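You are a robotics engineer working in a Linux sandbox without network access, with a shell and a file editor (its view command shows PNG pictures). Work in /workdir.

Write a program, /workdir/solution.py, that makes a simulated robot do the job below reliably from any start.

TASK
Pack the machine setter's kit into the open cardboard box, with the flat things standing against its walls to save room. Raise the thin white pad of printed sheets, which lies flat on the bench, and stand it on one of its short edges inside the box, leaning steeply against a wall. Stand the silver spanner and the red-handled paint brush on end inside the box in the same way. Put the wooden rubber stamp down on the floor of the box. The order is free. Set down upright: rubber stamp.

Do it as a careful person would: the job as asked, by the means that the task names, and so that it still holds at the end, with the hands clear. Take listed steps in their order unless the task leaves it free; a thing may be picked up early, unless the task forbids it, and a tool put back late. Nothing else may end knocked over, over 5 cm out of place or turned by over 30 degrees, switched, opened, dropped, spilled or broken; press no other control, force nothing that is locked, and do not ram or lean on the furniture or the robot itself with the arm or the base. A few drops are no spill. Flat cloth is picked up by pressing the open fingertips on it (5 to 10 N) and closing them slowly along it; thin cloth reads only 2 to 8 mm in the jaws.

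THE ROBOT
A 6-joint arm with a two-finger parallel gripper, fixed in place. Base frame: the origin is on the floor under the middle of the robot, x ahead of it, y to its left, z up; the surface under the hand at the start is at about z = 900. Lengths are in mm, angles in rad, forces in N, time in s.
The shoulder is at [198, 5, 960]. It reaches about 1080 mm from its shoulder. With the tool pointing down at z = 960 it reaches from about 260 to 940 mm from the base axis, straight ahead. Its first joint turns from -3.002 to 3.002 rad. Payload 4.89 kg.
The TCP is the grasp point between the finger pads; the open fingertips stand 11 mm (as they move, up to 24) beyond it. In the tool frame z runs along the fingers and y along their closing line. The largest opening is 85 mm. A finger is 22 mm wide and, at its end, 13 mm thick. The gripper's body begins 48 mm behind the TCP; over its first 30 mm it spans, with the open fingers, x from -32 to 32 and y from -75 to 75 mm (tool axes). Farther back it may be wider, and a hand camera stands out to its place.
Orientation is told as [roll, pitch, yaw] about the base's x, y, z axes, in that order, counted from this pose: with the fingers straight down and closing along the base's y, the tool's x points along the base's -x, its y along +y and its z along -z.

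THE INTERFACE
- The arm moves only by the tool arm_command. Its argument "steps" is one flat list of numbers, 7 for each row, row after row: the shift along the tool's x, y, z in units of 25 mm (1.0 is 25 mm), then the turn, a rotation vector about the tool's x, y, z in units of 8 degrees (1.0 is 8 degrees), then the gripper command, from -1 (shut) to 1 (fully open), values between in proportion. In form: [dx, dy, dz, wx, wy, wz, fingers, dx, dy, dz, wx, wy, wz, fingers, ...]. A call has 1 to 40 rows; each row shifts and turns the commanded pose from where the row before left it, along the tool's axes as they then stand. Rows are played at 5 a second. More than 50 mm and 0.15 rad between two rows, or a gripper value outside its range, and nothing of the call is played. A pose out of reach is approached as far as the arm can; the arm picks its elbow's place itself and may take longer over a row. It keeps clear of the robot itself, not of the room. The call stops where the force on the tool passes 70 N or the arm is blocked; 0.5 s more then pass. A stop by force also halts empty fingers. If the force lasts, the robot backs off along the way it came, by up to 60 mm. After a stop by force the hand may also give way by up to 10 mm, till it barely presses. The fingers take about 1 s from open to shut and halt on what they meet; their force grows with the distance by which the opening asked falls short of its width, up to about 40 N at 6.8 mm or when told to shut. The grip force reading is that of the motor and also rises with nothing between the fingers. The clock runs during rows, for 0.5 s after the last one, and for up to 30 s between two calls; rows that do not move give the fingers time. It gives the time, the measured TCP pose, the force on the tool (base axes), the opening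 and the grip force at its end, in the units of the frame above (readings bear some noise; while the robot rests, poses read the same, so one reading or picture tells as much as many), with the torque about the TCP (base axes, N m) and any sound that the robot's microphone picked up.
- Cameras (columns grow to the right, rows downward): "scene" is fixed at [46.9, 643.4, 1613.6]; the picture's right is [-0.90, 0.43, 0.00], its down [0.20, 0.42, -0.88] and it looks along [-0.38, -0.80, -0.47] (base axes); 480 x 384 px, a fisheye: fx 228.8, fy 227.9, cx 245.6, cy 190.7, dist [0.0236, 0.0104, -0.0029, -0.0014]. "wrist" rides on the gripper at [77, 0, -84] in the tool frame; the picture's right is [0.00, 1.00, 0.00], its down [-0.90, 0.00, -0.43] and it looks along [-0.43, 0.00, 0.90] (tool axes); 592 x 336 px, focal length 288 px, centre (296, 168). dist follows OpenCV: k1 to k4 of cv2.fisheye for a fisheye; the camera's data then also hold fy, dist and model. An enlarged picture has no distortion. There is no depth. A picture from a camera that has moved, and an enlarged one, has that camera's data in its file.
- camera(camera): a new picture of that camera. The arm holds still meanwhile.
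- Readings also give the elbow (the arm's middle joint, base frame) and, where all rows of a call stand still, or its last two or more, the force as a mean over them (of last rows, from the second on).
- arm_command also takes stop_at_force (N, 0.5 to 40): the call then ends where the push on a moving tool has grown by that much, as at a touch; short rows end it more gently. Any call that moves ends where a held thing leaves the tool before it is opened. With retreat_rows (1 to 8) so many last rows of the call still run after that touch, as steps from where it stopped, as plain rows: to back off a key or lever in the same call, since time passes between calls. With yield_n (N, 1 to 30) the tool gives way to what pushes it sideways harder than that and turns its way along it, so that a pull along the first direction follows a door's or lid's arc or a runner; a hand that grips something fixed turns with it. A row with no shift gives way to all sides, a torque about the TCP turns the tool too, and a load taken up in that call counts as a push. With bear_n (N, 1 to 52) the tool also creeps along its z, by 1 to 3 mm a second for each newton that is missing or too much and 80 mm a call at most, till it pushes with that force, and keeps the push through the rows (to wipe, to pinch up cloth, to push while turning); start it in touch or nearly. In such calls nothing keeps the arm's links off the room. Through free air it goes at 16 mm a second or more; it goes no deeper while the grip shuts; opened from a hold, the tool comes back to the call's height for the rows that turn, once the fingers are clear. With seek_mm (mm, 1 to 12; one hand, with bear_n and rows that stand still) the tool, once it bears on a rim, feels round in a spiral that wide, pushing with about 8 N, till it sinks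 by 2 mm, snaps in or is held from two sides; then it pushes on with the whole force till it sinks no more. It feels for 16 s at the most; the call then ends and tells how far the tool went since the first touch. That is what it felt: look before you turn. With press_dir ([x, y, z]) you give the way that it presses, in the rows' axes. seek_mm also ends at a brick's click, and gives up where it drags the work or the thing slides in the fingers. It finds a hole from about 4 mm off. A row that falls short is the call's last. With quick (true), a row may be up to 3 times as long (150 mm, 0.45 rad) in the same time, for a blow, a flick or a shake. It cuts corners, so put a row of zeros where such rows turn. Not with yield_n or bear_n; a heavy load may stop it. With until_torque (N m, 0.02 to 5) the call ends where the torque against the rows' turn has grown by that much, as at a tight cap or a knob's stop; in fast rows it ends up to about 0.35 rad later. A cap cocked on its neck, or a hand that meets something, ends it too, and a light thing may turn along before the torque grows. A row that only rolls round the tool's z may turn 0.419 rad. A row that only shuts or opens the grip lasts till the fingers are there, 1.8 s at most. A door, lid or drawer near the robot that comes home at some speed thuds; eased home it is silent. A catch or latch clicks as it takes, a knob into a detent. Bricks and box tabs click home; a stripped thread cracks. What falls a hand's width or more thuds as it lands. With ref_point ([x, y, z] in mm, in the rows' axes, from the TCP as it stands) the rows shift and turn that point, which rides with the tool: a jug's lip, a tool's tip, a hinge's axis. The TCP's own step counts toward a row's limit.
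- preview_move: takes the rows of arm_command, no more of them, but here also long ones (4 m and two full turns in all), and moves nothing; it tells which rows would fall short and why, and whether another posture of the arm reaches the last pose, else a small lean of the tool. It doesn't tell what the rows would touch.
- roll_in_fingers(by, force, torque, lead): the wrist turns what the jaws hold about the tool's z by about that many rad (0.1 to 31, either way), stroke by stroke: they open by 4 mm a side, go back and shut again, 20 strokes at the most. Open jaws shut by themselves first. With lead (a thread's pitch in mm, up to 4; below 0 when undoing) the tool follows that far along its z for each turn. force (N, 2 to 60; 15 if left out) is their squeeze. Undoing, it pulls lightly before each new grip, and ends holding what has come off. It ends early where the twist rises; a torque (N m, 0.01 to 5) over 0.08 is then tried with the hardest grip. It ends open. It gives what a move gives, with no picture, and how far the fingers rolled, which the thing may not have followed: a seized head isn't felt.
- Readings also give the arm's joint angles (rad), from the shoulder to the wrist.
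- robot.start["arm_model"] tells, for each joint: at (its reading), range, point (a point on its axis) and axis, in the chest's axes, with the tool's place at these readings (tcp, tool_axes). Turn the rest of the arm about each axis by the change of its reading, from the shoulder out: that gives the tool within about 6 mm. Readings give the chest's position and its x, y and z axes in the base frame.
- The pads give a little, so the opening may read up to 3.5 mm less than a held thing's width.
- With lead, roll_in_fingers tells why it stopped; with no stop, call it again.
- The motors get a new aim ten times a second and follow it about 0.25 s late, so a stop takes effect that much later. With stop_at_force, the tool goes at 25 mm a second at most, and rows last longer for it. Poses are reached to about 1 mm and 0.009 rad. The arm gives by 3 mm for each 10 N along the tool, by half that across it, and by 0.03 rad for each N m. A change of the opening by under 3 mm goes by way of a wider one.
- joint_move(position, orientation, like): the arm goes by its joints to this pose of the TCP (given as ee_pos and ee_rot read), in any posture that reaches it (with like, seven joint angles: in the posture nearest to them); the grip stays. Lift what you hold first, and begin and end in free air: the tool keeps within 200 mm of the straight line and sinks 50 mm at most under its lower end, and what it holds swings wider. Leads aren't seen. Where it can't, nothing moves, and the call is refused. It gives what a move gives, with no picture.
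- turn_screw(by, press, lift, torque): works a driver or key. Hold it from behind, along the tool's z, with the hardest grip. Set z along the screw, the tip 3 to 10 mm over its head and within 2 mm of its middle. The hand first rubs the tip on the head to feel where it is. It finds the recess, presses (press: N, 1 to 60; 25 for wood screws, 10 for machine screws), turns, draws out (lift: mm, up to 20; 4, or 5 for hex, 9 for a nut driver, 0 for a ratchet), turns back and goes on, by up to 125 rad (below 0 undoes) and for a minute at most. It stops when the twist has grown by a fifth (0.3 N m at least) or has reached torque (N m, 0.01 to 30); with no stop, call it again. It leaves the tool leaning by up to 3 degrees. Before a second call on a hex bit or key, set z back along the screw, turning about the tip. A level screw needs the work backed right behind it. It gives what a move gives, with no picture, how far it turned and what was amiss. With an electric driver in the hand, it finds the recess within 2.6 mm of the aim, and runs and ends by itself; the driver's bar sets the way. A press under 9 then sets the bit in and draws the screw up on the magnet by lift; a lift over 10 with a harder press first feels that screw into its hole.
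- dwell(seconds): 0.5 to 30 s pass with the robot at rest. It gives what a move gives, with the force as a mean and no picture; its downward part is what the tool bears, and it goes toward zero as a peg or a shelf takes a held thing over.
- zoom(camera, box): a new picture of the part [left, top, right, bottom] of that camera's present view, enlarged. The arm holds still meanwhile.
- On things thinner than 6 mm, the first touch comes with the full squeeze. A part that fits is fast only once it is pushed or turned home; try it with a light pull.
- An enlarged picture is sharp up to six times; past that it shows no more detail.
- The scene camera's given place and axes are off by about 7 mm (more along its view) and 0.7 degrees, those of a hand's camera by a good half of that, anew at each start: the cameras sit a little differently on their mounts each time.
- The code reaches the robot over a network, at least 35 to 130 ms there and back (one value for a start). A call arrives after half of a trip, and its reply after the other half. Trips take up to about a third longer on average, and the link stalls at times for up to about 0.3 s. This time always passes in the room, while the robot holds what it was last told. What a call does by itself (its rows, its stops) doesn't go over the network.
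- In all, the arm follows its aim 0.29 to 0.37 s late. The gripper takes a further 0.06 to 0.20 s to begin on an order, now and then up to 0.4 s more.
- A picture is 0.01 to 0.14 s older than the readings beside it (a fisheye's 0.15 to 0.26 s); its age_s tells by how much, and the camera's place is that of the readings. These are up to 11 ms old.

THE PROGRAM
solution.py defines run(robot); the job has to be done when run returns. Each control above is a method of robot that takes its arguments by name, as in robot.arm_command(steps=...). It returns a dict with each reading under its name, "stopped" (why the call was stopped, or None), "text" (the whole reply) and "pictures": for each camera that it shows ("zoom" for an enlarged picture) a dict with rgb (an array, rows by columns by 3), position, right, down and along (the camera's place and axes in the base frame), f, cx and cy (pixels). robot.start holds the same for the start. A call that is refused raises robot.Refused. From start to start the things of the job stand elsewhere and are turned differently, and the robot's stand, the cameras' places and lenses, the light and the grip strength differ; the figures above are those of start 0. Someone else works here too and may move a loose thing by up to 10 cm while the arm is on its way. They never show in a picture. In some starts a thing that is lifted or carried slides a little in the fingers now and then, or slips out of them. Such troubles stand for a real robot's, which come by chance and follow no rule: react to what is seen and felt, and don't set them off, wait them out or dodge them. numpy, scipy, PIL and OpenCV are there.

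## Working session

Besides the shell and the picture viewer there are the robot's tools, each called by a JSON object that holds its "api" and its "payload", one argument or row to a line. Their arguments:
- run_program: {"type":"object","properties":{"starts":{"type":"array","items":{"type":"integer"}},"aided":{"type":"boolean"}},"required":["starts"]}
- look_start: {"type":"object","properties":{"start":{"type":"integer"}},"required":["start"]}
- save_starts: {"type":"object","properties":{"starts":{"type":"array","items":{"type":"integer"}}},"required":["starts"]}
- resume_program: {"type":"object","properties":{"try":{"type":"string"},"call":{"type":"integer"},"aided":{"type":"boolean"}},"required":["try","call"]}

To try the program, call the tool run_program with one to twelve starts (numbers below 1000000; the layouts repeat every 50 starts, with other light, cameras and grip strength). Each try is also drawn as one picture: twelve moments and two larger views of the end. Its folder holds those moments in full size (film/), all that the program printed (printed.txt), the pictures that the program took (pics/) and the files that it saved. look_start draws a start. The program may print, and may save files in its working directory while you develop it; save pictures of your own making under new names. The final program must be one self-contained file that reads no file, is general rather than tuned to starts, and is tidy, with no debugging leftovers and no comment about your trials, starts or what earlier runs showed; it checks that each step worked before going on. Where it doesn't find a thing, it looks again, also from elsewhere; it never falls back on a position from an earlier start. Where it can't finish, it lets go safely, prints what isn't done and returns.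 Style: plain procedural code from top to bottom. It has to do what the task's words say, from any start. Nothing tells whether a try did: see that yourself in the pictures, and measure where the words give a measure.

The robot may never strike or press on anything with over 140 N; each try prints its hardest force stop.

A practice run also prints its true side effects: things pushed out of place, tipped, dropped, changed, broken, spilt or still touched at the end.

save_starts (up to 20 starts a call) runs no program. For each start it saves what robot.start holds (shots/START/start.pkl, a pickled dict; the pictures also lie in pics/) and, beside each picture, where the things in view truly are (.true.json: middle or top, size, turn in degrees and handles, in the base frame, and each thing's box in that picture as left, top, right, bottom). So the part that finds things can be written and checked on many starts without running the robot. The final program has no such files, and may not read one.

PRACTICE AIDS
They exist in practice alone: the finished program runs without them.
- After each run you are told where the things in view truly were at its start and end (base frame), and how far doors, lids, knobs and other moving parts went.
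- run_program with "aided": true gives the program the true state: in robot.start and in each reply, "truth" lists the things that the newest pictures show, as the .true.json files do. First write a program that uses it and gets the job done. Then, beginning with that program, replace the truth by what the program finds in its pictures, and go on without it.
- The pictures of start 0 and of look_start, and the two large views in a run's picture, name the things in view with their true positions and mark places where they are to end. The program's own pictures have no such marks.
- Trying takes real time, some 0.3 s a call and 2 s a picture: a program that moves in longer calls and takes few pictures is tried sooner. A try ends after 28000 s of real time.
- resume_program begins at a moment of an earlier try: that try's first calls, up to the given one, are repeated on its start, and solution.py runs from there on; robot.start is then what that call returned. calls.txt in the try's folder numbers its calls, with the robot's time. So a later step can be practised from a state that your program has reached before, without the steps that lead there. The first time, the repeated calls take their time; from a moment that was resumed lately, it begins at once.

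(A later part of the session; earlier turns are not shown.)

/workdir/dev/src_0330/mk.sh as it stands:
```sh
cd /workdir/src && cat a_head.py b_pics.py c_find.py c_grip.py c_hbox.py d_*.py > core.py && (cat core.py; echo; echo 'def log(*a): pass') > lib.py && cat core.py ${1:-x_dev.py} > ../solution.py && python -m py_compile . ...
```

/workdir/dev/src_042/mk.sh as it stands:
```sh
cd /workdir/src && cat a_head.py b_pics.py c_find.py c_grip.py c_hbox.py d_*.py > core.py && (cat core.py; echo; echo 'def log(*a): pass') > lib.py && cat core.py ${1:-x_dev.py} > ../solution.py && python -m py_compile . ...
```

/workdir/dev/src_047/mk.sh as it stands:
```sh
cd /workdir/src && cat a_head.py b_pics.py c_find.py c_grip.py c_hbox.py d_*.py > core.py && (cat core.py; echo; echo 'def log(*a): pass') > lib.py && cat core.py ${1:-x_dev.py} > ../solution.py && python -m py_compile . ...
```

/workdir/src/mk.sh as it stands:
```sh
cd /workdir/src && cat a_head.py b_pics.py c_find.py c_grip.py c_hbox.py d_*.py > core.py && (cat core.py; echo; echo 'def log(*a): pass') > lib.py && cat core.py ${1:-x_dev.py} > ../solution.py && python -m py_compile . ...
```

View /workdir/tmp.png

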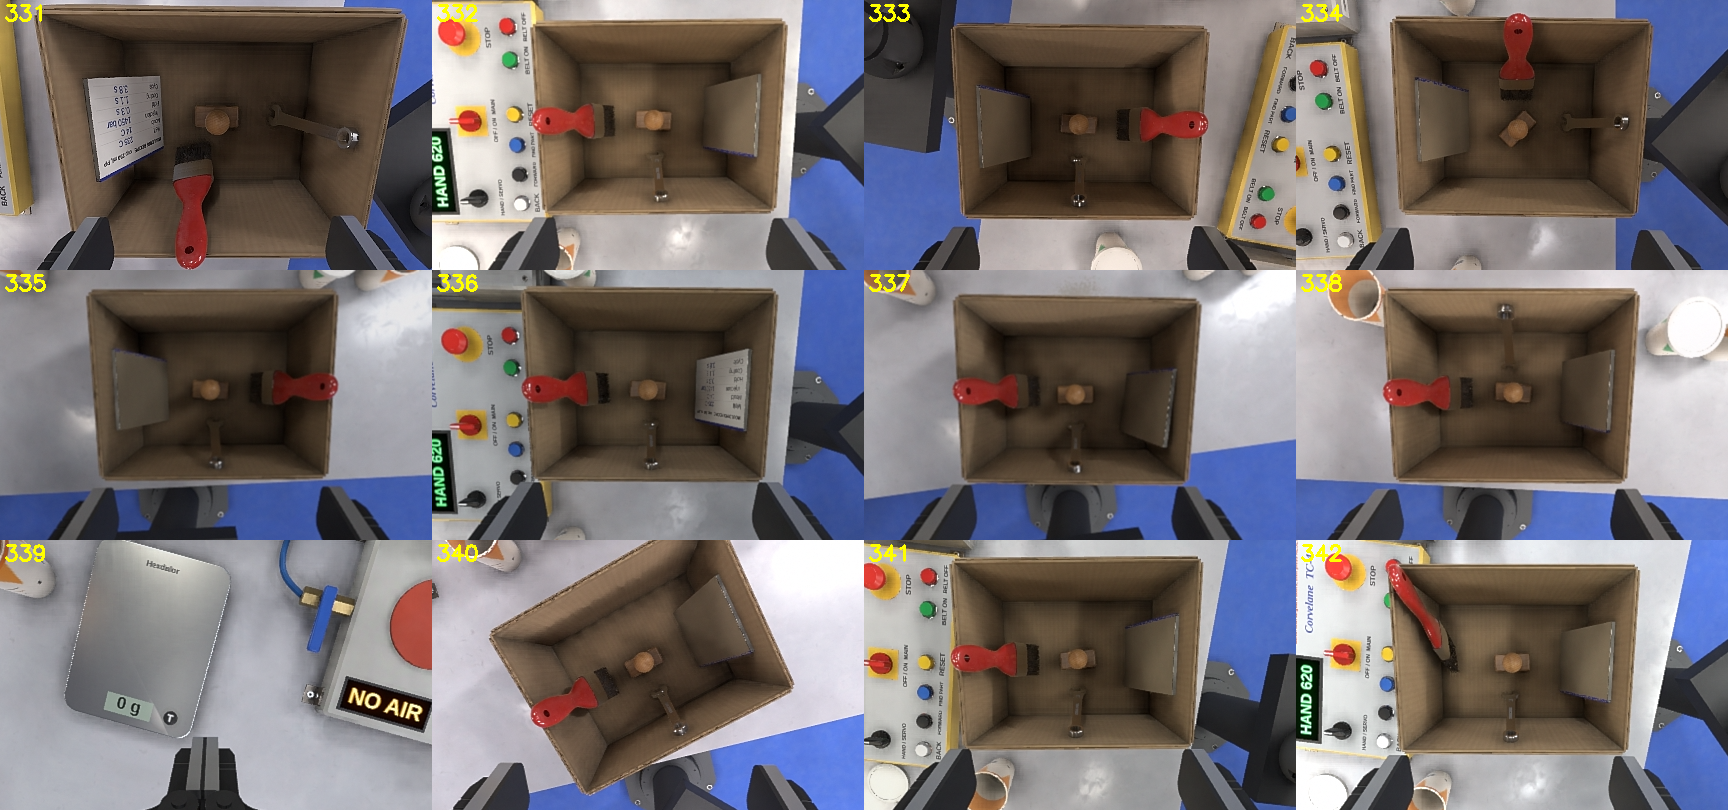

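```bash
cd /workdir/src; cat c_grip.py c_hbox.py
```

```text
def box_in_place(views):
    """Whether the box's rim shows where it is thought to be, on each side that the views see from within."""
    rim = shifted(job.box, (RIM_Z - BENCH_Z) * EZ)
    rings = np.array([outline("box", grown, 240) for grown in range(-9, 10, 3)])
    points, normals = placed(rim, rings * [1, 1, 0]), rings[0, :, 2]
    steps, counts = 0, 0
    for view in views:
        spots = pixels(view, points)
        x, y = (rings[0, :, :2] - within(rim, view.pose[:3, 3])[:2]).T
        from_within = x * np.cos(normals) + y * np.sin(normals) > 15
        seen = from_within & (sample(np.float32(beside_held(view)), spots).min(0) > 0.99)
        wood = sample(warmth(blur(log_colour(view), 0.7)), spots)
        steps, counts = steps + (wood[:-2] - wood[2:]) * seen, counts + seen
    sides = [side for side in np.round(normals / (np.pi / 2)) % 4 == np.arange(4)[:, None] if counts[side].sum() > 8]
    contrasts = [steps[:, side].sum(1).max() / counts[side].sum() for side in sides]
    log("rim", np.array(contrasts) * 100)
    return min(contrasts, default=0) > SURE["rim"]


def close_looks(name, rest=np.eye(3)):
    """What a thing, tipped by `rest`, looks like from near: rows of x, y, direction, trait, weight and z."""
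    def circle(x, radius, span=3.0, middle=np.pi):
        angles = middle + np.linspace(-span, span, 20)
        return np.column_stack([x + radius * np.cos(angles), radius * np.sin(angles), angles])

    rim = outline(name.split()[0], -0.5 * (name == "brush"), 120)
    if name.startswith("spanner"):
        notch = placed(flat_pose(74, 0, 105 * DEG, 15 * DEG), block(range(-1, 12, 2), (-6.5, 6.5), [0]))
        cues = [("edge", 0.25, rim[np.abs(rim[:, 0] + 3) < 58], 0.5), ("edge", 0.1, notch, 1),
                ("edge", 0.35, circle(74, 14.3, 2.5, 195 * DEG), 1.5),
                ("edge", 0.05, circle(74.5, 6.2, 1.0, 195 * DEG), 2),
                ("edge", 0.15, circle(-76.5, 10.5), 3), ("edge", 0.2, circle(-76.5, 7.3), 2)]
        if name == "spanner back":
            return probe_rows(cues) * [1, -1, -1, 1, 1.15, 1]
        for weight, xs in ((0.15, range(41, 49)), (0.15, range(-27, 13, 2)), (-0.25, [*range(16, 37, 2), 52, 54, 56]),
                           (-0.05, range(-45, -31, 2))):
            cues += [(trait, weight, block(xs, (-1.5, 1.5), [0]), 1.5) for trait in ("edge", "busy")]
    elif name == "brush":
        handle = (rim[:, 0] > -100) & (rim[:, 0] < 12)
        across = np.arange(-18, 19, 4)
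        cues = [("edge", 0.35, rim[rim[:, 0] > -100], 1.5), ("edge", 0.15, circle(-96.5, 13, 1.3), 10),
                ("edge", 0.1, block([14], across, [0]), 8.5), ("edge", 0.1, block([52.5], across, [0]), 7),
                ("edge", 0.15, circle(-100.5, 3.4), 9),
                ("red", 0.25, outline(name, -2.5, 120)[handle], 1.5),
                ("red", -0.25, outline(name, 1.5, 120)[handle], 1.5),
                ("red", 0.1, block([11.5], across, [0]), 8.5), ("red", -0.1, block([16.5], across, [0]), 8.5)]
    elif name.startswith("pad"):
        cues = [("edge", 1.0, rim, 3)]
    else:
        corners, knob = block((-31, 31), (-16, 16), (-36, -22)) @ rest.T, KNOB_Z * rest[:, 2]
        top = corners[np.argsort(corners[:, 2])[4:]]
        rim[:, :2] = rim[:, :2] * np.ptp(top[:, :2], axis=0) / SIZE[name][:2] + top[:, :2].mean(0)
        cues = [("edge", 0.6, rim[np.linalg.norm(rim[:, :2] - knob[:2], axis=1) > 21], top[:, 2].mean()),
                ("edge", 0.4, circle(0, KNOB_RADIUS) + knob * [1, 1, 0], knob[2])]
        if rest[2, 2] < 0.5:
            way = np.arctan2(knob[1], knob[0])
            neck = [(x, side * np.interp(x, [-6, 16], [8, 15]), way + side * (1.57 + 0.3 * (x > -6)))
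                    for x, side in product(range(-18, 17, 4), (-1, 1))]
            cues[1:] = [("edge", 0.15, circle(0, KNOB_RADIUS, 1.6, way) + knob * [1, 1, 0], knob[2]),
                        ("edge", 0.25, neck @ turn(EZ, way).T, 0)]
        if rest[2, 2] < -0.1:
            rubber = block((-22, -8, 6), (-8, 8), [-39]) @ rest.T
            cues += [("red", 0.03, [point * [1, 1, 0]], point[2]) for point in rubber]
    return probe_rows(cues)


def close_maps(view, mask, boxed=False):
    """Maps of the first five TRAITS in a view, and two of edge direction.

    In the box, fine edges count more than shading, and warm and pale are measured against the cardboard.
    """
    colour = blur(log_colour(view), 0.6)
    grey = colour.mean(2, keepdims=True)
    traits = traits_of(colour - grey + 3.5 * (grey - blur(grey, 2.0)[..., None]) if boxed else colour, 0)
    if boxed:
        tint = colour[..., 0] - colour[..., 2]
        tint -= np.median(tint[mask > 0])
        traits[2] = ramp(tint, 0.04, 0.13) * ramp(colour[..., 0] - colour[..., 1], 0.48, 0.38)
        traits[3] = ramp(-tint, 0.04, 0.14)
    return np.dstack(traits[[0, 1, 2, 3, 4, -2, -1]]) * mask[..., None]


def close_likeness(looks, view, maps, poses):
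    """How well a thing that has these looks fits the maps of a view, for each of these poses."""
    points = looks[:, [0, 1, 5]]
    ahead = points + np.column_stack([-np.sin(looks[:, 2]), np.cos(looks[:, 2]), 0 * looks[:, 2]])
    spots = pixels(view, placed(poses, points))
    u, v = np.moveaxis(unit(pixels(view, placed(poses, ahead)) - spots), -1, 0)
    values = sample(maps, spots)
    values[..., 5] = values[..., 5] * (v * v - u * u) - values[..., 6] * 2 * u * v + 0.25 * (1 - values[..., 0])
    return values[:, np.arange(len(looks)), np.minimum(looks[:, 3], 5).astype(int)] @ looks[:, 4]


def faces(name):
    """The looks that a thing can have: the pad and the spanner look different from behind."""
    return (name, name + " back") if name in ("pad", "spanner") else (name,)


def fit_close(name, view, poses_for, grids, costs):
    """The likeliest (likeness, numbers) for a thing, among the poses that poses_for makes of rows of numbers.

    grids holds the values to try for each number, and costs how much less likely a unit of it is.
    """
    looks, maps = [close_looks(face) for face in faces(name)], close_maps(view, view.free)

    def likeness(numbers):
        poses = poses_for(numbers)
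        return np.max([close_likeness(face, view, maps, poses) for face in looks], 0) - np.abs(numbers) @ costs

    steps = np.array([grid[1] - grid[0] for grid in grids])
    trials = np.array(list(product(*grids)))
    scores = np.concatenate([likeness(part) for part in np.array_split(trials, len(trials) // 1000 + 1)])
    fits = [climb(lambda x: likeness(x[None] * steps)[0], trial / steps, 0.7) * steps
            for trial in trials[np.argsort(-scores)[:6]]]
    return likeliest((likeness(fit[None])[0], fit) for fit in fits)


def closer_look(view, guesses):
    """Close fits (likeness, pose) of the spanner near these guesses, either way round."""
    grids = [np.arange(-14, 15, 2), np.arange(-3, 4, 1.5), np.arange(-2, 3)]
    distinct = [T for k, T in enumerate(guesses) if all(between(T, other) > 15 for other in guesses[:k])]
    for T, flip in product(distinct, (0, np.pi)):
        def poses(numbers):
            return T @ flat_pose(0, 0, 0, flip) @ pose(numbers * [1, 1, 0], turn(EZ, numbers[:, 2] * DEG))
        likeness, numbers = fit_close("spanner", view, poses, grids, np.zeros(3))
        yield likeness - 0.06, poses(numbers[None])[0]


def grip_seen(view, doubt):
    """How the spanner or the brush now sits in the fingers, in which it can pivot and slide: (likeness, grip)."""
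    pivot = pose(within(job.grip, [0, 0, tip_z(job.width) - 4]) * EX)
    centred = pose(job.grip[:3, 3] * [1, 0, 1], tool_axes(job.grip[:3, 2] * [1, 0, 1], job.grip[:3, 1] * EY))

    def grips(numbers):
        pitch, yaw, along, aside = numbers.T
        swing = pose(np.zeros(3), turn(EY, pitch * DEG) @ turn(EZ, yaw * DEG))
        return centred @ pivot @ swing @ pose(np.outer(along, EX) + np.outer(aside, EY)) @ np.linalg.inv(pivot)

    grids = [np.arange(-10, 37, 2), np.arange(-3, 4, 1.5), np.arange(-15, 31, 3), np.arange(-1, 2)]
    costs = doubt * np.array([0.002, 0.003, 0.001, 0.01])
    likeness, numbers = fit_close(job.held, view, lambda numbers: view.tool @ grips(numbers), grids, costs)
    job.dbg = numbers
    return likeness, grips(numbers[None])[0]


def seen_in_box(name, view):
    """How a packed thing stands, near where it was left: (likeness, pose)."""
    rest = job.things[name]
    foot = rest[:3, 3] - SIZE[name][0] / 2 * rest[2, 0] * rest[:3, 0]

    def poses(numbers):
        x, y, yaw, lean = numbers.T
        swing = turn(EZ, yaw * DEG) @ turn(rest[:3, 1], lean * DEG)
        return pose(foot + np.outer(x, EX) + np.outer(y, EY), swing) @ shifted(rest, -foot)

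    grids = [np.arange(-15, 16, 2.5), np.arange(-15, 16, 2.5), np.arange(-6, 7, 6), np.arange(-6, 7, 2)]
    likeness, numbers = fit_close(name, view, poses, grids, [0.002, 0.002, 0.003, 0.003])
    job.dbg = numbers
    return likeness, poses(numbers[None])[0]


def in_box(T, margin=0.0):
    return np.all(np.abs(within(job.box, T[:3, 3])[:2]) < BOX_HALF + margin)


def boxed_things():
    return {name for name, T in job.things.items() if in_box(T)}


def resting_in_box(balls, numbers):
    """Poses in which a body rests within the box's walls, for rows of x, y, yaw, pitch, roll and lift."""
    x, y, yaw, pitch, roll, lift = numbers.T
    axes = turn(EZ, yaw) @ turn(EY, pitch) @ turn(EX, roll)
    points = balls[:, :3] @ np.swapaxes(axes, 1, 2)
    low, high = (points - balls[:, 3:]).min(1), (points + balls[:, 3:]).max(1)
    slack = BOX_HALF + np.maximum(high[:, 2:] - low[:, 2:] - 190, 0) / 2 + 3
    place = np.clip(np.column_stack([x, y]), -slack - low[:, :2], slack - high[:, :2])
    return job.box @ pose(np.column_stack([place, FLOOR_Z - BENCH_Z - low[:, 2] + np.maximum(lift, 0)]), axes)


def into_box(view, but):
    """Mask of the pixels that show the inside of the box, without its creases and all known things but one."""
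    corners = block(*np.outer(BOX_HALF + 1, (-1, 1)), (FLOOR_Z - BENCH_Z, RIM_Z - BENCH_Z))
    mask = np.zeros_like(view.free)
    blot(mask, view, placed(job.box, corners), 1)
    spots = np.int32(pixels(view, placed(job.box, corners)))
    for a, b in zip(*np.nonzero((corners[:, None] != corners).sum(2) == 1)):
        cv2.line(mask, spots[a], spots[b], 0, 9)
    for name in boxed_things() - job.lost - {but}:
        balls = moved_balls(job.things[name], thing_balls(name))
        radii = (balls[:, 3] + 7) * view.lens[0, 0] / within(view.pose, balls[:, :3])[:, 2]
        for spot, radius in zip(pixels(view, balls[:, :3]), radii):
            cv2.circle(mask, np.int32(spot), int(radius), 0, -1)
    return mask * view.free


def unpropped(balls, poses):
    """A cost for standing steeply without leaning on a wall, unless a thing stands plumb."""
    points = placed(np.linalg.inv(job.box) @ poses, balls[:, :3])
    upper = points[..., 2] > points[..., 2].mean(1, keepdims=True)
    free = np.where(upper, (BOX_HALF - np.abs(points[..., :2])).min(-1) - balls[:, 3], 50).min(1)
    slack = np.minimum(free - 3, 300 * np.abs(poses[:, 2, 2]) + 5)
    return 0.005 * np.clip(slack, 0, 25) * ramp(poses[:, 2, 3] - FLOOR_Z, 52, 65)


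def box_looks(face, rest):
    """A thing's close looks, and how its colour differs from the cardboard."""
    name = face.split()[0]
    if name == "stamp":
        wood = thing_balls(name)[[*range(11), 10, 10, 10], :3] @ rest.T
        cues = [("warm", 0.4 / len(wood), [point * [1, 1, 0]], point[2]) for point in wood]
    elif name == "brush":
        cues = [("red", 0.15, block(range(-95, 6, 10), [0], [0]), 0)]
    else:
        xs, ys = (range(-66, 67, 6), [0]) if name == "spanner" else (range(-60, 61, 20), range(-40, 41, 20))
        body = block(xs, ys, [0])
        cues = [("pale", 0.4, body, 2), ("pale", -0.3, outline(name, 8), 2)]
    return np.vstack([close_looks(face, rest), probe_rows(cues)])


def match_in_box(face, views, rest):
    """The likeliest (likeness, pose) of a thing anywhere in the box: many guesses, bred on ever sharper maps."""
    name = face.split()[0]
    maps = [close_maps(view, into_box(view, name), True) for view in views]
    looks, balls = box_looks(face, rest), thing_balls(name)
    at_ends = np.abs(balls[:, 0]) > 0.7 * balls[-1, 0]
    balls = moved_balls(pose([0, 0, 0], rest), balls) if name == "stamp" else balls[at_ends]

    def likeness(probes, hazy, poses):
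        total = -unpropped(balls, poses)
        for view, layers in zip(views, hazy):
            ray = np.einsum("ni,nij->nj", view.pose[:3, 3] - poses[:, :3, 3], poses[:, :3, :3])
            broadside = np.interp(np.abs(unit(ray[:, 1:])[:, 1]), [0, 0.6], [0.3, 1])
            total = total + close_likeness(probes, view, layers, poses) * broadside / len(views)
        return total

    free = np.array([1, 1, 1] + [name != "stamp"] * 3)
    steps = np.array([1, 1, 0.015, 0.015, 0.04, 0.6])
    count = 10000 if name == "stamp" else 100000
    guesses = job.dice.uniform(-1, 1, (count, 6)) * [*BOX_HALF, np.pi, np.pi / 2, np.pi / 2, 0] * free
    guesses[:, 3:5] *= job.dice.uniform(size=(len(guesses), 2)) < [0.7, 0.4]
    rounds = ((5, 8, 1500), (4, 6, 800), (3, 4, 400), (2, 1, 200), (1.5, 1, 100), (1, 1, 40), (0.6, 1, 10))
    for haze, every, kept in rounds:
        hazy = [blur(layers, haze) for layers in maps]
        probes = looks[::every] if every == 1 else looks[(looks[:, 4] > 0) | (looks[:, 3] < 4)][::every]
        scores = np.concatenate([likeness(probes, hazy, resting_in_box(balls, part))
                                 for part in np.array_split(guesses, len(guesses) // 1000 + 1)])
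        best = guesses[np.argsort(-scores)]
        best = best[np.sort(np.unique(np.round(best / (2 * haze * steps)), axis=0, return_index=True)[1])[:kept]]
        brood = [best + job.dice.normal(0, haze * steps, best.shape) * free for _ in range(6000 // kept)]
        guesses = np.vstack([best] + brood)
    return scores.max(), resting_in_box(balls, best[:1])[0] @ pose([0, 0, 0], rest)


def likeliest_in_box(name, views):
    rests = [rest[:3, :3] for rest in STAMP_RESTS] if name == "stamp" else [np.eye(3)]
    kinds = product(faces(name) if name == "spanner" else [name], rests)
    return likeliest(match_in_box(face, views, rest) for face, rest in kinds)
```

```bash
cd /workdir/src; sh mk.sh
```

```text
(no output)
```

{"api": "run_program", "payload": {
  "starts": [343,344,345,346,347,348,349,350,351,352,353,354],
  "aided": true
}}

```text
start 343: the program ran to its end; ended at 435 s after 161 calls; force stops 0; side effects: none; picture: runs/049_start343/film.png
truly, at the start (base frame, mm): pad of moulding recipe sheets middle [521.0, -361.0, 903.0], turned 155.0 degrees; open cardboard box middle [402.0, -607.0, 1000.0], turned 135.0 degrees; spanner middle [715.0, -2.0, 904.0], turned -101.0 degrees; paint brush middle [791.0, -213.0, 908.0], turned 45.0 degrees; rubber stamp middle [112.0, -731.0, 939.0], turned -173.0 degrees; carton top [402.0, -611.0, 906.0], turned 135.0 degrees
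truly, at the end (base frame, mm): pad of moulding recipe sheets middle [327.0, -537.0, 977.0], turned 135.0 degrees; open cardboard box middle [402.0, -607.0, 1000.0], turned 135.0 degrees; spanner middle [349.0, -664.0, 991.0], turned 43.0 degrees; paint brush middle [470.0, -685.0, 1013.0], turned 136.0 degrees; rubber stamp middle [405.0, -614.0, 945.0], turned 132.0 degrees; cup lid middle [312.0, -814.0, 1004.0], turned -130.0 degrees; plastic cup middle [312.0, -814.0, 953.0], turned -130.0 degrees; green belt on key middle [504.0, -786.0, 952.0], slid to -0.0 (shut 0.0, open 3.0)
truly, parts that move: tester ram slides from 0 (shut) to 58 (open) mm: 0 at the start, 0 to 0 on the way, 0 at the end; kitchen scale tare button slides from 0 (shut) to 2 (open) mm: -0 at the start, -0 to -0 on the way, -0 at the end; green test key slides from 0 (shut) to 3 (open) mm: -0 at the start, -0 to -0 on the way, -0 at the end; feed handwheel turns from 0 (shut) to 360 (open) degrees: -0 at the start, -0 to -0 on the way, -0 at the end; red belt off key slides from 0 (shut) to 3 (open) mm: -0 at the start, -0 to -0 on the way, -0 at the end; green belt on key slides from 0 (shut) to 3 (open) mm: -0 at the start, -0 to -0 on the way, -0 at the end; yellow reset key slides from 0 (shut) to 3 (open) mm: -0 at the start, -0 to -0 on the way, -0 at the end; blue find part key slides from 0 (shut) to 3 (open) mm: -0 at the start, -0 to -0 on the way, -0 at the end
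4 packed

start 344: the program ran to its end; ended at 391 s after 139 calls; force stops 0; side effects: none; picture: runs/049_start344/film.png
truly, at the start (base frame, mm): pad of moulding recipe sheets middle [578.0, -164.0, 903.0], turned 70.0 degrees; open cardboard box middle [437.0, -487.0, 1000.0], turned 129.0 degrees; spanner middle [841.0, 124.0, 904.0], turned 48.0 degrees; paint brush middle [872.0, -90.0, 908.0], turned 67.0 degrees; rubber stamp middle [26.0, -785.0, 939.0], turned -156.0 degrees; carton top [436.0, -491.0, 906.0], turned 129.0 degrees; cup lid middle [357.0, -717.0, 1004.0], turned -130.0 degrees
truly, at the end (base frame, mm): pad of moulding recipe sheets middle [370.0, -403.0, 978.0], turned 129.0 degrees; open cardboard box middle [435.0, -486.0, 1000.0], turned 129.0 degrees; spanner middle [378.0, -539.0, 991.0], turned 42.0 degrees; paint brush middle [499.0, -566.0, 1013.0], turned 130.0 degrees; rubber stamp middle [438.0, -490.0, 945.0], turned 127.0 degrees; cup lid middle [357.0, -717.0, 1004.0], turned -130.0 degrees; plastic cup middle [357.0, -717.0, 953.0], turned -130.0 degrees; green belt on key middle [539.0, -680.0, 952.0], slid to -0.0 (shut 0.0, open 3.0); red belt off key middle [504.0, -715.0, 952.0], slid to -0.0 (shut 0.0, open 3.0); yellow reset key middle [599.0, -620.0, 952.0], slid to -0.0 (shut 0.0, open 3.0); feed handwheel middle [402.0, -818.0, 1000.0], turned to -0.0 degrees (shut 0.0, open 360.0); blue find part key middle [634.0, -585.0, 952.0], slid to -0.0 (shut 0.0, open 3.0)
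truly, parts that move: tester ram slides from 0 (shut) to 58 (open) mm: 0 at the start, 0 to 0 on the way, 0 at the end; kitchen scale tare button slides from 0 (shut) to 2 (open) mm: -0 at the start, -0 to -0 on the way, -0 at the end; green test key slides from 0 (shut) to 3 (open) mm: -0 at the start, -0 to -0 on the way, -0 at the end; blue air valve turns from 0 (shut) to 90 (open) degrees: 0 at the start, 0 to 0 on the way, 0 at the end; feed handwheel turns from 0 (shut) to 360 (open) degrees: -0 at the start, -0 to -0 on the way, -0 at the end; green belt on key slides from 0 (shut) to 3 (open) mm: -0 at the start, -0 to -0 on the way, -0 at the end; red belt off key slides from 0 (shut) to 3 (open) mm: -0 at the start, -0 to -0 on the way, -0 at the end; blue find part key slides from 0 (shut) to 3 (open) mm: -0 at the start, -0 to -0 on the way, -0 at the end
4 packed

start 345: the program ran to its end; ended at 502 s after 182 calls; force stops 0; side effects: none; picture: runs/049_start345/film.png
truly, at the start (base frame, mm): pad of moulding recipe sheets middle [574.0, -196.0, 903.0], turned -32.0 degrees; open cardboard box middle [391.0, -455.0, 1000.0], turned -138.0 degrees; spanner middle [891.0, -3.0, 904.0], turned -155.0 degrees; paint brush middle [758.0, -243.0, 908.0], turned 28.0 degrees; rubber stamp middle [221.0, -635.0, 939.0], turned -99.0 degrees; carton top [395.0, -455.0, 906.0], turned -138.0 degrees
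truly, at the end (base frame, mm): pad of moulding recipe sheets middle [475.0, -380.0, 978.0], turned -138.0 degrees; open cardboard box middle [393.0, -453.0, 1000.0], turned -138.0 degrees; spanner middle [445.0, -511.0, 991.0], turned 128.0 degrees; paint brush middle [325.0, -524.0, 1013.0], turned 42.0 degrees; rubber stamp middle [394.0, -456.0, 945.0], turned -136.0 degrees
truly, parts that move: tester ram slides from 0 (shut) to 58 (open) mm: 0 at the start, 0 to 0 on the way, 0 at the end; kitchen scale tare button slides from 0 (shut) to 2 (open) mm: -0 at the start, -0 to -0 on the way, -0 at the end; green test key slides from 0 (shut) to 3 (open) mm: -0 at the start, -0 to -0 on the way, -0 at the end; white back key slides from 0 (shut) to 3 (open) mm: -0 at the start, -0 to -0 on the way, -0 at the end; black forward key slides from 0 (shut) to 3 (open) mm: -0 at the start, -0 to -0 on the way, -0 at the end; green belt on key slides from 0 (shut) to 3 (open) mm: -0 at the start, -0 to -0 on the way, -0 at the end; yellow reset key slides from 0 (shut) to 3 (open) mm: -0 at the start, -0 to -0 on the way, -0 at the end; feed handwheel turns from 0 (shut) to 360 (open) degrees: -0 at the start, -0 to -0 on the way, -0 at the end
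4 packed

start 346: the program ran to its end; ended at 1310 s after 575 calls; force stops 0; side effects: stamp tipped; stamp on the floor; picture: runs/049_start346/film.png
truly, at the start (base frame, mm): pad of moulding recipe sheets middle [522.0, -257.0, 903.0], turned -91.0 degrees; open cardboard box middle [378.0, -560.0, 1000.0], turned 49.0 degrees; spanner middle [833.0, 176.0, 904.0], turned -163.0 degrees; paint brush middle [818.0, -108.0, 908.0], turned 121.0 degrees; rubber stamp middle [123.0, -820.0, 939.0], turned -111.0 degrees; carton top [374.0, -559.0, 906.0], turned 49.0 degrees; cup lid middle [299.0, -801.0, 1004.0], turned -130.0 degrees
truly, at the end (base frame, mm): pad of moulding recipe sheets middle [445.0, -474.0, 978.0], turned -131.0 degrees; open cardboard box middle [379.0, -558.0, 1000.0], turned 49.0 degrees; paint brush middle [432.0, -601.0, 1014.0], turned 136.0 degrees; carton top [375.0, -557.0, 906.0], turned 49.0 degrees; cup lid middle [299.0, -801.0, 1004.0], turned -130.0 degrees; plastic cup middle [229.0, -865.0, 953.0], turned -110.0 degrees; plastic cup middle [299.0, -801.0, 953.0], turned -130.0 degrees; feed handwheel middle [331.0, -889.0, 1000.0], turned to -0.0 degrees (shut 0.0, open 360.0); ink pad middle [94.0, -1006.0, 908.0], turned -135.0 degrees
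truly, parts that move: tester ram slides from 0 (shut) to 58 (open) mm: 0 at the start, 0 to 0 on the way, 0 at the end; kitchen scale tare button slides from 0 (shut) to 2 (open) mm: -0 at the start, -0 to -0 on the way, -0 at the end; green test key slides from 0 (shut) to 3 (open) mm: -0 at the start, -0 to -0 on the way, -0 at the end; yellow reset key slides from 0 (shut) to 3 (open) mm: -0 at the start, -0 to -0 on the way, -0 at the end; blue find part key slides from 0 (shut) to 3 (open) mm: -0 at the start, -0 to -0 on the way, -0 at the end; green belt on key slides from 0 (shut) to 3 (open) mm: -0 at the start, -0 to -0 on the way, -0 at the end; feed handwheel turns from 0 (shut) to 360 (open) degrees: -0 at the start, -0 to -0 on the way, -0 at the end; red belt off key slides from 0 (shut) to 3 (open) mm: -0 at the start, -0 to -0 on the way, -0 at the end
Not done: the stamp is not packed (the stamp was not found).
Not done: the spanner is not packed (the hand has no room to take the spanner).
 116.2 setback stamp the stamp slipped out of the fingers call43
 224.3 setback stamp the stamp was not found call98
 307.3 setback brush the brush slipped out of the fingers call132
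 435.5 setback pad the pad slipped out of the fingers call183
 616.2 setback spanner the spanner slipped out of the fingers call243
 655.5 setback spanner the spanner slipped out of the fingers call257
 750.8 setback spanner the hand has no room to take the spanner call302
 870.0 setback stamp the stamp was not found call358
 934.0 setback spanner the hand has no room to take the spanner call394
1052.5 setback stamp the stamp was not found call450
1116.0 setback spanner the hand has no room to take the spanner call486
1232.5 setback stamp the stamp was not found call540
1295.0 setback spanner the hand has no room to take the spanner call574
2 packed

start 347: the program ran to its end; ended at 416 s after 141 calls; force stops 0; side effects: none; picture: runs/049_start347/film.png
truly, at the start (base frame, mm): pad of moulding recipe sheets middle [584.0, -273.0, 903.0], turned -4.0 degrees; open cardboard box middle [409.0, -528.0, 1000.0], turned 48.0 degrees; spanner middle [848.0, 127.0, 904.0], turned 170.0 degrees; paint brush middle [881.0, -56.0, 908.0], turned 36.0 degrees; rubber stamp middle [213.0, -791.0, 939.0], turned -104.0 degrees; carton top [406.0, -527.0, 906.0], turned 48.0 degrees
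truly, at the end (base frame, mm): pad of moulding recipe sheets middle [476.0, -446.0, 978.0], turned -132.0 degrees; open cardboard box middle [410.0, -528.0, 1000.0], turned 48.0 degrees; spanner middle [465.0, -580.0, 992.0], turned 136.0 degrees; paint brush middle [343.0, -603.0, 1013.0], turned 49.0 degrees; rubber stamp middle [407.0, -526.0, 945.0], turned -135.0 degrees; cup lid middle [359.0, -790.0, 1004.0], turned -130.0 degrees
truly, parts that move: tester ram slides from 0 (shut) to 58 (open) mm: 0 at the start, 0 to 0 on the way, 0 at the end; kitchen scale tare button slides from 0 (shut) to 2 (open) mm: -0 at the start, -0 to -0 on the way, -0 at the end; green test key slides from 0 (shut) to 3 (open) mm: -0 at the start, -0 to -0 on the way, -0 at the end; white back key slides from 0 (shut) to 3 (open) mm: -0 at the start, -0 to -0 on the way, -0 at the end; black forward key slides from 0 (shut) to 3 (open) mm: -0 at the start, -0 to -0 on the way, -0 at the end; green belt on key slides from 0 (shut) to 3 (open) mm: -0 at the start, -0 to -0 on the way, -0 at the end; yellow reset key slides from 0 (shut) to 3 (open) mm: -0 at the start, -0 to -0 on the way, -0 at the end; feed handwheel turns from 0 (shut) to 360 (open) degrees: -0 at the start, -0 to -0 on the way, -0 at the end
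4 packed

start 348: the program ran to its end; ended at 1185 s after 496 calls; force stops 0; side effects: stamp tipped; stamp on the floor; picture: runs/049_start348/film.png
truly, at the start (base frame, mm): pad of moulding recipe sheets middle [595.0, -127.0, 903.0], turned -111.0 degrees; open cardboard box middle [429.0, -475.0, 1000.0], turned -44.0 degrees; spanner middle [991.0, 259.0, 904.0], turned 136.0 degrees; paint brush middle [752.0, -233.0, 908.0], turned -147.0 degrees; carton top [429.0, -472.0, 906.0], turned -44.0 degrees
truly, at the end (base frame, mm): pad of moulding recipe sheets middle [348.0, -398.0, 978.0], turned -44.0 degrees; open cardboard box middle [427.0, -474.0, 1000.0], turned -44.0 degrees; spanner middle [456.0, -393.0, 991.0], turned -136.0 degrees; paint brush middle [383.0, -524.0, 1013.0], turned 42.0 degrees; carton top [428.0, -470.0, 906.0], turned -44.0 degrees
truly, parts that move: tester ram slides from 0 (shut) to 58 (open) mm: 0 at the start, 0 to 0 on the way, 0 at the end; green test key slides from 0 (shut) to 3 (open) mm: -0 at the start, -0 to -0 on the way, -0 at the end; black forward key slides from 0 (shut) to 3 (open) mm: -0 at the start, -0 to -0 on the way, -0 at the end; feed handwheel turns from 0 (shut) to 360 (open) degrees: -0 at the start, -0 to -0 on the way, -0 at the end; green belt on key slides from 0 (shut) to 3 (open) mm: -0 at the start, -0 to -0 on the way, -0 at the end; red belt off key slides from 0 (shut) to 3 (open) mm: -0 at the start, -0 to -0 on the way, -0 at the end; red emergency stop button slides from 0 (shut) to 6 (open) mm: 0 at the start, 0 to 0 on the way, 0 at the end; yellow reset key slides from 0 (shut) to 3 (open) mm: -0 at the start, -0 to -0 on the way, -0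 at the end
Not done: the stamp is not packed (the stamp was not found).
 112.4 setback stamp the stamp slipped out of the fingers call42
 198.5 setback stamp the stamp was not found call95
 954.2 setback stamp the stamp was not found call389
1059.6 setback stamp the stamp was not found call441
1171.1 setback stamp the stamp was not found call495
3 packed

start 349: the program ran to its end; ended at 1202 s after 418 calls; force stops 0; side effects: none; picture: runs/049_start349/film.png
truly, at the start (base frame, mm): pad of moulding recipe sheets middle [605.0, -60.0, 903.0], turned 113.0 degrees; open cardboard box middle [375.0, -386.0, 1000.0], turned 36.0 degrees; spanner middle [797.0, 209.0, 904.0], turned -122.0 degrees; paint brush middle [851.0, 38.0, 908.0], turned 40.0 degrees
truly, at the end (base frame, mm): pad of moulding recipe sheets middle [461.0, -322.0, 978.0], turned 36.0 degrees; open cardboard box middle [376.0, -385.0, 1000.0], turned 36.0 degrees; spanner middle [330.0, -321.0, 991.0], turned -54.0 degrees; paint brush middle [292.0, -447.0, 1014.0], turned 38.0 degrees; rubber stamp middle [375.0, -384.0, 945.0], turned 34.0 degrees; cup lid middle [277.0, -637.0, 1004.0], turned -130.0 degrees; plastic cup middle [277.0, -637.0, 953.0], turned -130.0 degrees
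truly, parts that move: kitchen scale tare button slides from 0 (shut) to 2 (open) mm: -0 at the start, -0 to -0 on the way, -0 at the end; green test key slides from 0 (shut) to 3 (open) mm: -0 at the start, -0 to -0 on the way, -0 at the end; blue air valve turns from 0 (shut) to 90 (open) degrees: 0 at the start, 0 to 0 on the way, 0 at the end; tester ram slides from 0 (shut) to 58 (open) mm: 0 at the start, 0 to 0 on the way, 0 at the end; feed handwheel turns from 0 (shut) to 360 (open) degrees: -0 at the start, -0 to -0 on the way, -0 at the end; red belt off key slides from 0 (shut) to 3 (open) mm: -0 at the start, -0 to -0 on the way, -0 at the end; green belt on key slides from 0 (shut) to 3 (open) mm: -0 at the start, -0 to -0 on the way, -0 at the end; yellow reset key slides from 0 (shut) to 3 (open) mm: -0 at the start, -0 to -0 on the way, -0 at the end
 114.8 setback stamp the stamp slipped out of the fingers call44
 216.8 setback stamp the stamp slipped out of the fingers call77
 334.3 setback stamp the stamp slipped out of the fingers call114
 732.0 setback stamp the stamp slipped out of the fingers call238
 986.1 setback spanner the spanner slipped out of the fingers call332
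1022.6 setback spanner the spanner slipped out of the fingers call346
1092.2 setback spanner the spanner slipped out of the fingers call375
4 packed

start 350: the program ran to its end; ended at 1543 s after 633 calls; force stops 0; side effects: cup tipped; cup tipped; stamp tipped; carton tipped; cup was pushed out of place; cup was pushed out of place; picture: runs/049_start350/film.png
truly, at the start (base frame, mm): pad of moulding recipe sheets middle [565.0, -149.0, 903.0], turned -154.0 degrees; open cardboard box middle [399.0, -501.0, 1000.0], turned 125.0 degrees; spanner middle [899.0, 125.0, 904.0], turned 126.0 degrees; paint brush middle [703.0, -59.0, 908.0], turned 128.0 degrees; rubber stamp middle [202.0, -706.0, 939.0], turned -163.0 degrees; carton top [398.0, -504.0, 906.0], turned 125.0 degrees
truly, at the end (base frame, mm): pad of moulding recipe sheets middle [260.0, -587.0, 903.0], turned -51.0 degrees; open cardboard box middle [633.0, -295.0, 1022.0], turned 117.0 degrees; paint brush middle [640.0, -227.0, 924.0], turned -139.0 degrees; rubber stamp middle [239.0, -568.0, 922.0], turned -178.0 degrees; plastic cup middle [170.0, -894.0, 929.0], turned -126.0 degrees; ink pad middle [144.0, -991.0, 908.0], turned -133.0 degrees
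truly, parts that move: tester ram slides from 0 (shut) to 58 (open) mm: 0 at the start, 0 to 0 on the way, 0 at the end; kitchen scale tare button slides from 0 (shut) to 2 (open) mm: -0 at the start, -0 to -0 on the way, -0 at the end; green test key slides from 0 (shut) to 3 (open) mm: -0 at the start, -0 to -0 on the way, -0 at the end; white back key slides from 0 (shut) to 3 (open) mm: -0 at the start, -0 to -0 on the way, -0 at the end; black forward key slides from 0 (shut) to 3 (open) mm: -0 at the start, -0 to -0 on the way, -0 at the end; yellow reset key slides from 0 (shut) to 3 (open) mm: -0 at the start, -0 to -0 on the way, -0 at the end; green belt on key slides from 0 (shut) to 3 (open) mm: -0 at the start, -0 to -0 on the way, -0 at the end; blue find part key slides from 0 (shut) to 3 (open) mm: -0 at the start, -0 to -0 on the way, -0 at the end
Not done: the stamp is not packed (the box was not found again).
Not done: the pad is not packed (the hand has no room to take the pad).
 203.5 setback stamp the hand has no room to take the stamp call91
 261.4 setback brush the brush slipped out of the fingers call103
 331.5 setback brush the brush slipped out of the fingers call136
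 348.9 setback brush the box was not found again call145
 455.1 setback pad the pad slipped out of the fingers call181
 541.6 setback pad the hand has no room to take the pad call230
 643.3 setback spanner the box has no room for the spanner call260
 655.6 setback free ed out of the fingers")
<run_path>.Slip: the spanner slipped out of the fingers call261
 813.3 setback stamp the stamp was not found call334
 971.0 setback pad the hand has no room to take the pad call407
1197.1 setback stamp the stamp was not found call491
1258.4 setback pad the hand has no room to take the pad call527
1420.5 setback stamp the stamp slipped out of the fingers call577
1455.8 setback stamp the stamp slipped out of the fingers call588
1471.6 setback stamp the box was not found again call599
1527.4 setback pad the hand has no room to take the pad call632
2 packed

start 351: the program ran to its end; ended at 649 s after 248 calls; force stops 0; side effects: none; picture: runs/049_start351/film.png
truly, at the start (base frame, mm): pad of moulding recipe sheets middle [509.0, 265.0, 903.0], turned -11.0 degrees; open cardboard box middle [617.0, -19.0, 1000.0], turned 160.0 degrees; spanner middle [449.0, 602.0, 904.0], turned -45.0 degrees; paint brush middle [593.0, 541.0, 908.0], turned -104.0 degrees; rubber stamp middle [543.0, -596.0, 939.0], turned -71.0 degrees
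truly, at the end (base frame, mm): pad of moulding recipe sheets middle [514.0, 7.0, 977.0], turned -19.0 degrees; open cardboard box middle [613.0, -20.0, 1000.0], turned 161.0 degrees; spanner middle [575.0, -89.0, 991.0], turned 69.0 degrees; paint brush middle [709.0, -56.0, 1013.0], turned 159.0 degrees; rubber stamp middle [621.0, -24.0, 945.0], turned -20.0 degrees; cup lid middle [667.0, -255.0, 1004.0], turned -85.0 degrees; plastic cup middle [667.0, -255.0, 953.0], turned -85.0 degrees
truly, parts that move: green test key slides from 0 (shut) to 3 (open) mm: -0 at the start, -0 to -0 on the way, -0 at the end; tester ram slides from 0 (shut) to 58 (open) mm: 0 at the start, 0 to 0 on the way, 0 at the end; kitchen scale tare button slides from 0 (shut) to 2 (open) mm: -0 at the start, -0 to -0 on the way, -0 at the end; feed handwheel turns from 0 (shut) to 360 (open) degrees: -0 at the start, -0 to -0 on the way, -0 at the end; red main switch turns from -90 (shut) to 0 (open) degrees: 0 at the start, 0 to 0 on the way, 0 at the end; red emergency stop button slides from 0 (shut) to 6 (open) mm: 0 at the start, 0 to 0 on the way, 0 at the end; white back key slides from 0 (shut) to 3 (open) mm: -0 at the start, -0 to -0 on the way, -0 at the end; black mode switch turns from 0 (shut) to 60 (open) degrees: 0 at the start, 0 to 0 on the way, 0 at the end
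 317.5 setback pad the pad slipped out of the fingers call113
 493.2 setback spanner the spanner slipped out of the fingers call173
 581.7 setback spanner the spanner slipped out of the fingers call220
4 packed

start 352: the program ran to its end; ended at 560 s after 212 calls; force stops 0; side effects: none; picture: runs/049_start352/film.png
truly, at the start (base frame, mm): pad of moulding recipe sheets middle [432.0, 195.0, 903.0], turned 62.0 degrees; open cardboard box middle [542.0, -59.0, 1000.0], turned -165.0 degrees; spanner middle [424.0, 726.0, 904.0], turned 62.0 degrees; paint brush middle [630.0, 607.0, 908.0], turned 10.0 degrees; rubber stamp middle [528.0, -596.0, 939.0], turned -150.0 degrees; carton top [545.0, -61.0, 906.0], turned -165.0 degrees
truly, at the end (base frame, mm): pad of moulding recipe sheets middle [462.0, -84.0, 980.0], turned 89.0 degrees; open cardboard box middle [542.0, -59.0, 1000.0], turned -165.0 degrees; spanner middle [647.0, -31.0, 991.0], turned -167.0 degrees; paint brush middle [528.0, 9.0, 1014.0], turned -76.0 degrees; rubber stamp middle [547.0, -69.0, 945.0], turned -168.0 degrees; plastic cup middle [685.0, 178.0, 953.0], turned -105.0 degrees
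truly, parts that move: yellow reset key slides from 0 (shut) to 3 (open) mm: -0 at the start, -0 to -0 on the way, -0 at the end; blue find part key slides from 0 (shut) to 3 (open) mm: -0 at the start, -0 to -0 on the way, -0 at the end; black forward key slides from 0 (shut) to 3 (open) mm: -0 at the start, -0 to -0 on the way, -0 at the end; kitchen scale tare button slides from 0 (shut) to 2 (open) mm: -0 at the start, -0 to -0 on the way, -0 at the end; green test key slides from 0 (shut) to 3 (open) mm: -0 at the start, -0 to -0 on the way, -0 at the end; blue air valve turns from 0 (shut) to 90 (open) degrees: 0 at the start, 0 to 0 on the way, 0 at the end; tester ram slides from 0 (shut) to 58 (open) mm: 0 at the start, 0 to 0 on the way, 0 at the end; feed handwheel turns from 0 (shut) to 360 (open) degrees: -0 at the start, -0 to -0 on the way, -0 at the end
 336.2 setback pad the pad slipped out of the fingers call110
 431.2 setback pad the pad was not found call164
4 packed

start 353: the program ran to its end; ended at 1245 s after 464 calls; force stops 0; side effects: none; picture: runs/049_start353/film.png
truly, at the start (base frame, mm): pad of moulding recipe sheets middle [572.0, -300.0, 903.0], turned 26.0 degrees; open cardboard box middle [450.0, -531.0, 1000.0], turned 121.0 degrees; spanner middle [988.0, 198.0, 904.0], turned 89.0 degrees; paint brush middle [880.0, -90.0, 908.0], turned -41.0 degrees; rubber stamp middle [67.0, -803.0, 939.0], turned 179.0 degrees
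truly, at the end (base frame, mm): open cardboard box middle [446.0, -529.0, 1000.0], turned 122.0 degrees; spanner middle [546.0, -355.0, 912.0], turned 78.0 degrees; tester ram middle [948.0, -368.0, 1164.0], slid to 0.0 (shut 0.0, open 58.0); kitchen scale tare button middle [1003.0, -49.0, 919.0], slid to -0.0 (shut 0.0, open 2.0); blue air valve middle [1016.0, -259.0, 947.0], turned to 0.0 degrees (shut 0.0, open 90.0); kitchen scale middle [1103.0, -70.0, 909.0], turned -135.0 degrees; green test key middle [834.0, -339.0, 947.0], slid to -0.0 (shut 0.0, open 3.0); plastic cup middle [1245.0, 14.0, 996.0], turned -125.0 degrees
truly, parts that move: tester ram slides from 0 (shut) to 58 (open) mm: 0 at the start, 0 to 0 on the way, 0 at the end; kitchen scale tare button slides from 0 (shut) to 2 (open) mm: -0 at the start, -0 to -0 on the way, -0 at the end; green test key slides from 0 (shut) to 3 (open) mm: -0 at the start, -0 to -0 on the way, -0 at the end; white back key slides from 0 (shut) to 3 (open) mm: -0 at the start, -0 to -0 on the way, -0 at the end; black forward key slides from 0 (shut) to 3 (open) mm: -0 at the start, -0 to -0 on the way, -0 at the end; yellow reset key slides from 0 (shut) to 3 (open) mm: -0 at the start, -0 to -0 on the way, -0 at the end; green belt on key slides from 0 (shut) to 3 (open) mm: -0 at the start, -0 to -0 on the way, -0 at the end; feed handwheel turns from 0 (shut) to 360 (open) degrees: -0 at the start, -0 to -0 on the way, -0 at the end
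Not done: the spanner is not packed (the spanner was not found).
 271.8 setback pad the pad slipped out of the fingers call95
 345.3 setback pad the pad slipped out of the fingers call118
 415.5 setback pad the pad slipped out of the fingers call141
 494.0 setback pad the pad slipped out of the fingers call166
 681.5 setback spanner the spanner slipped out of the fingers call235
 825.0 setback spanner the spanner was not found call293
 960.8 setback spanner the spanner was not found call347
1100.5 setback spanner the spanner was not found call405
1240.5 setback spanner the spanner was not found call463
3 packed

start 354: the program ran to its end; ended at 354 s after 126 calls; force stops 0; side effects: none; picture: runs/049_start354/film.png
truly, at the start (base frame, mm): pad of moulding recipe sheets middle [509.0, 373.0, 903.0], turned 136.0 degrees; open cardboard box middle [535.0, 26.0, 1000.0], turned 83.0 degrees; spanner middle [419.0, 673.0, 904.0], turned 93.0 degrees; paint brush middle [653.0, 590.0, 908.0], turned -6.0 degrees; rubber stamp middle [498.0, -537.0, 939.0], turned 17.0 degrees; carton top [532.0, 24.0, 906.0], turned 83.0 degrees
truly, at the end (base frame, mm): pad of moulding recipe sheets middle [543.0, 134.0, 978.0], turned 83.0 degrees; open cardboard box middle [535.0, 28.0, 1000.0], turned 83.0 degrees; spanner middle [608.0, 15.0, 991.0], turned 171.0 degrees; paint brush middle [518.0, -72.0, 1013.0], turned 84.0 degrees; rubber stamp middle [531.0, 31.0, 945.0], turned 79.0 degrees; cup lid middle [710.0, -263.0, 1004.0], turned -85.0 degrees; plastic cup middle [735.0, 212.0, 953.0], turned -105.0 degrees
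truly, parts that move: tester ram slides from 0 (shut) to 58 (open) mm: 0 at the start, 0 to 0 on the way, 0 at the end; kitchen scale tare button slides from 0 (shut) to 2 (open) mm: -0 at the start, -0 to -0 on the way, -0 at the end; green test key slides from 0 (shut) to 3 (open) mm: -0 at the start, -0 to -0 on the way, -0 at the end; feed handwheel turns from 0 (shut) to 360 (open) degrees: -0 at the start, -0 to -0 on the way, -0 at the end; black forward key slides from 0 (shut) to 3 (open) mm: -0 at the start, -0 to -0 on the way, -0 at the end; blue find part key slides from 0 (shut) to 3 (open) mm: -0 at the start, -0 to -0 on the way, -0 at the end; white back key slides from 0 (shut) to 3 (open) mm: -0 at the start, -0 to -0 on the way, -0 at the end; yellow reset key slides from 0 (shut) to 3 (open) mm: -0 at the start, -0 to -0 on the way, -0 at the end
4 packed
```

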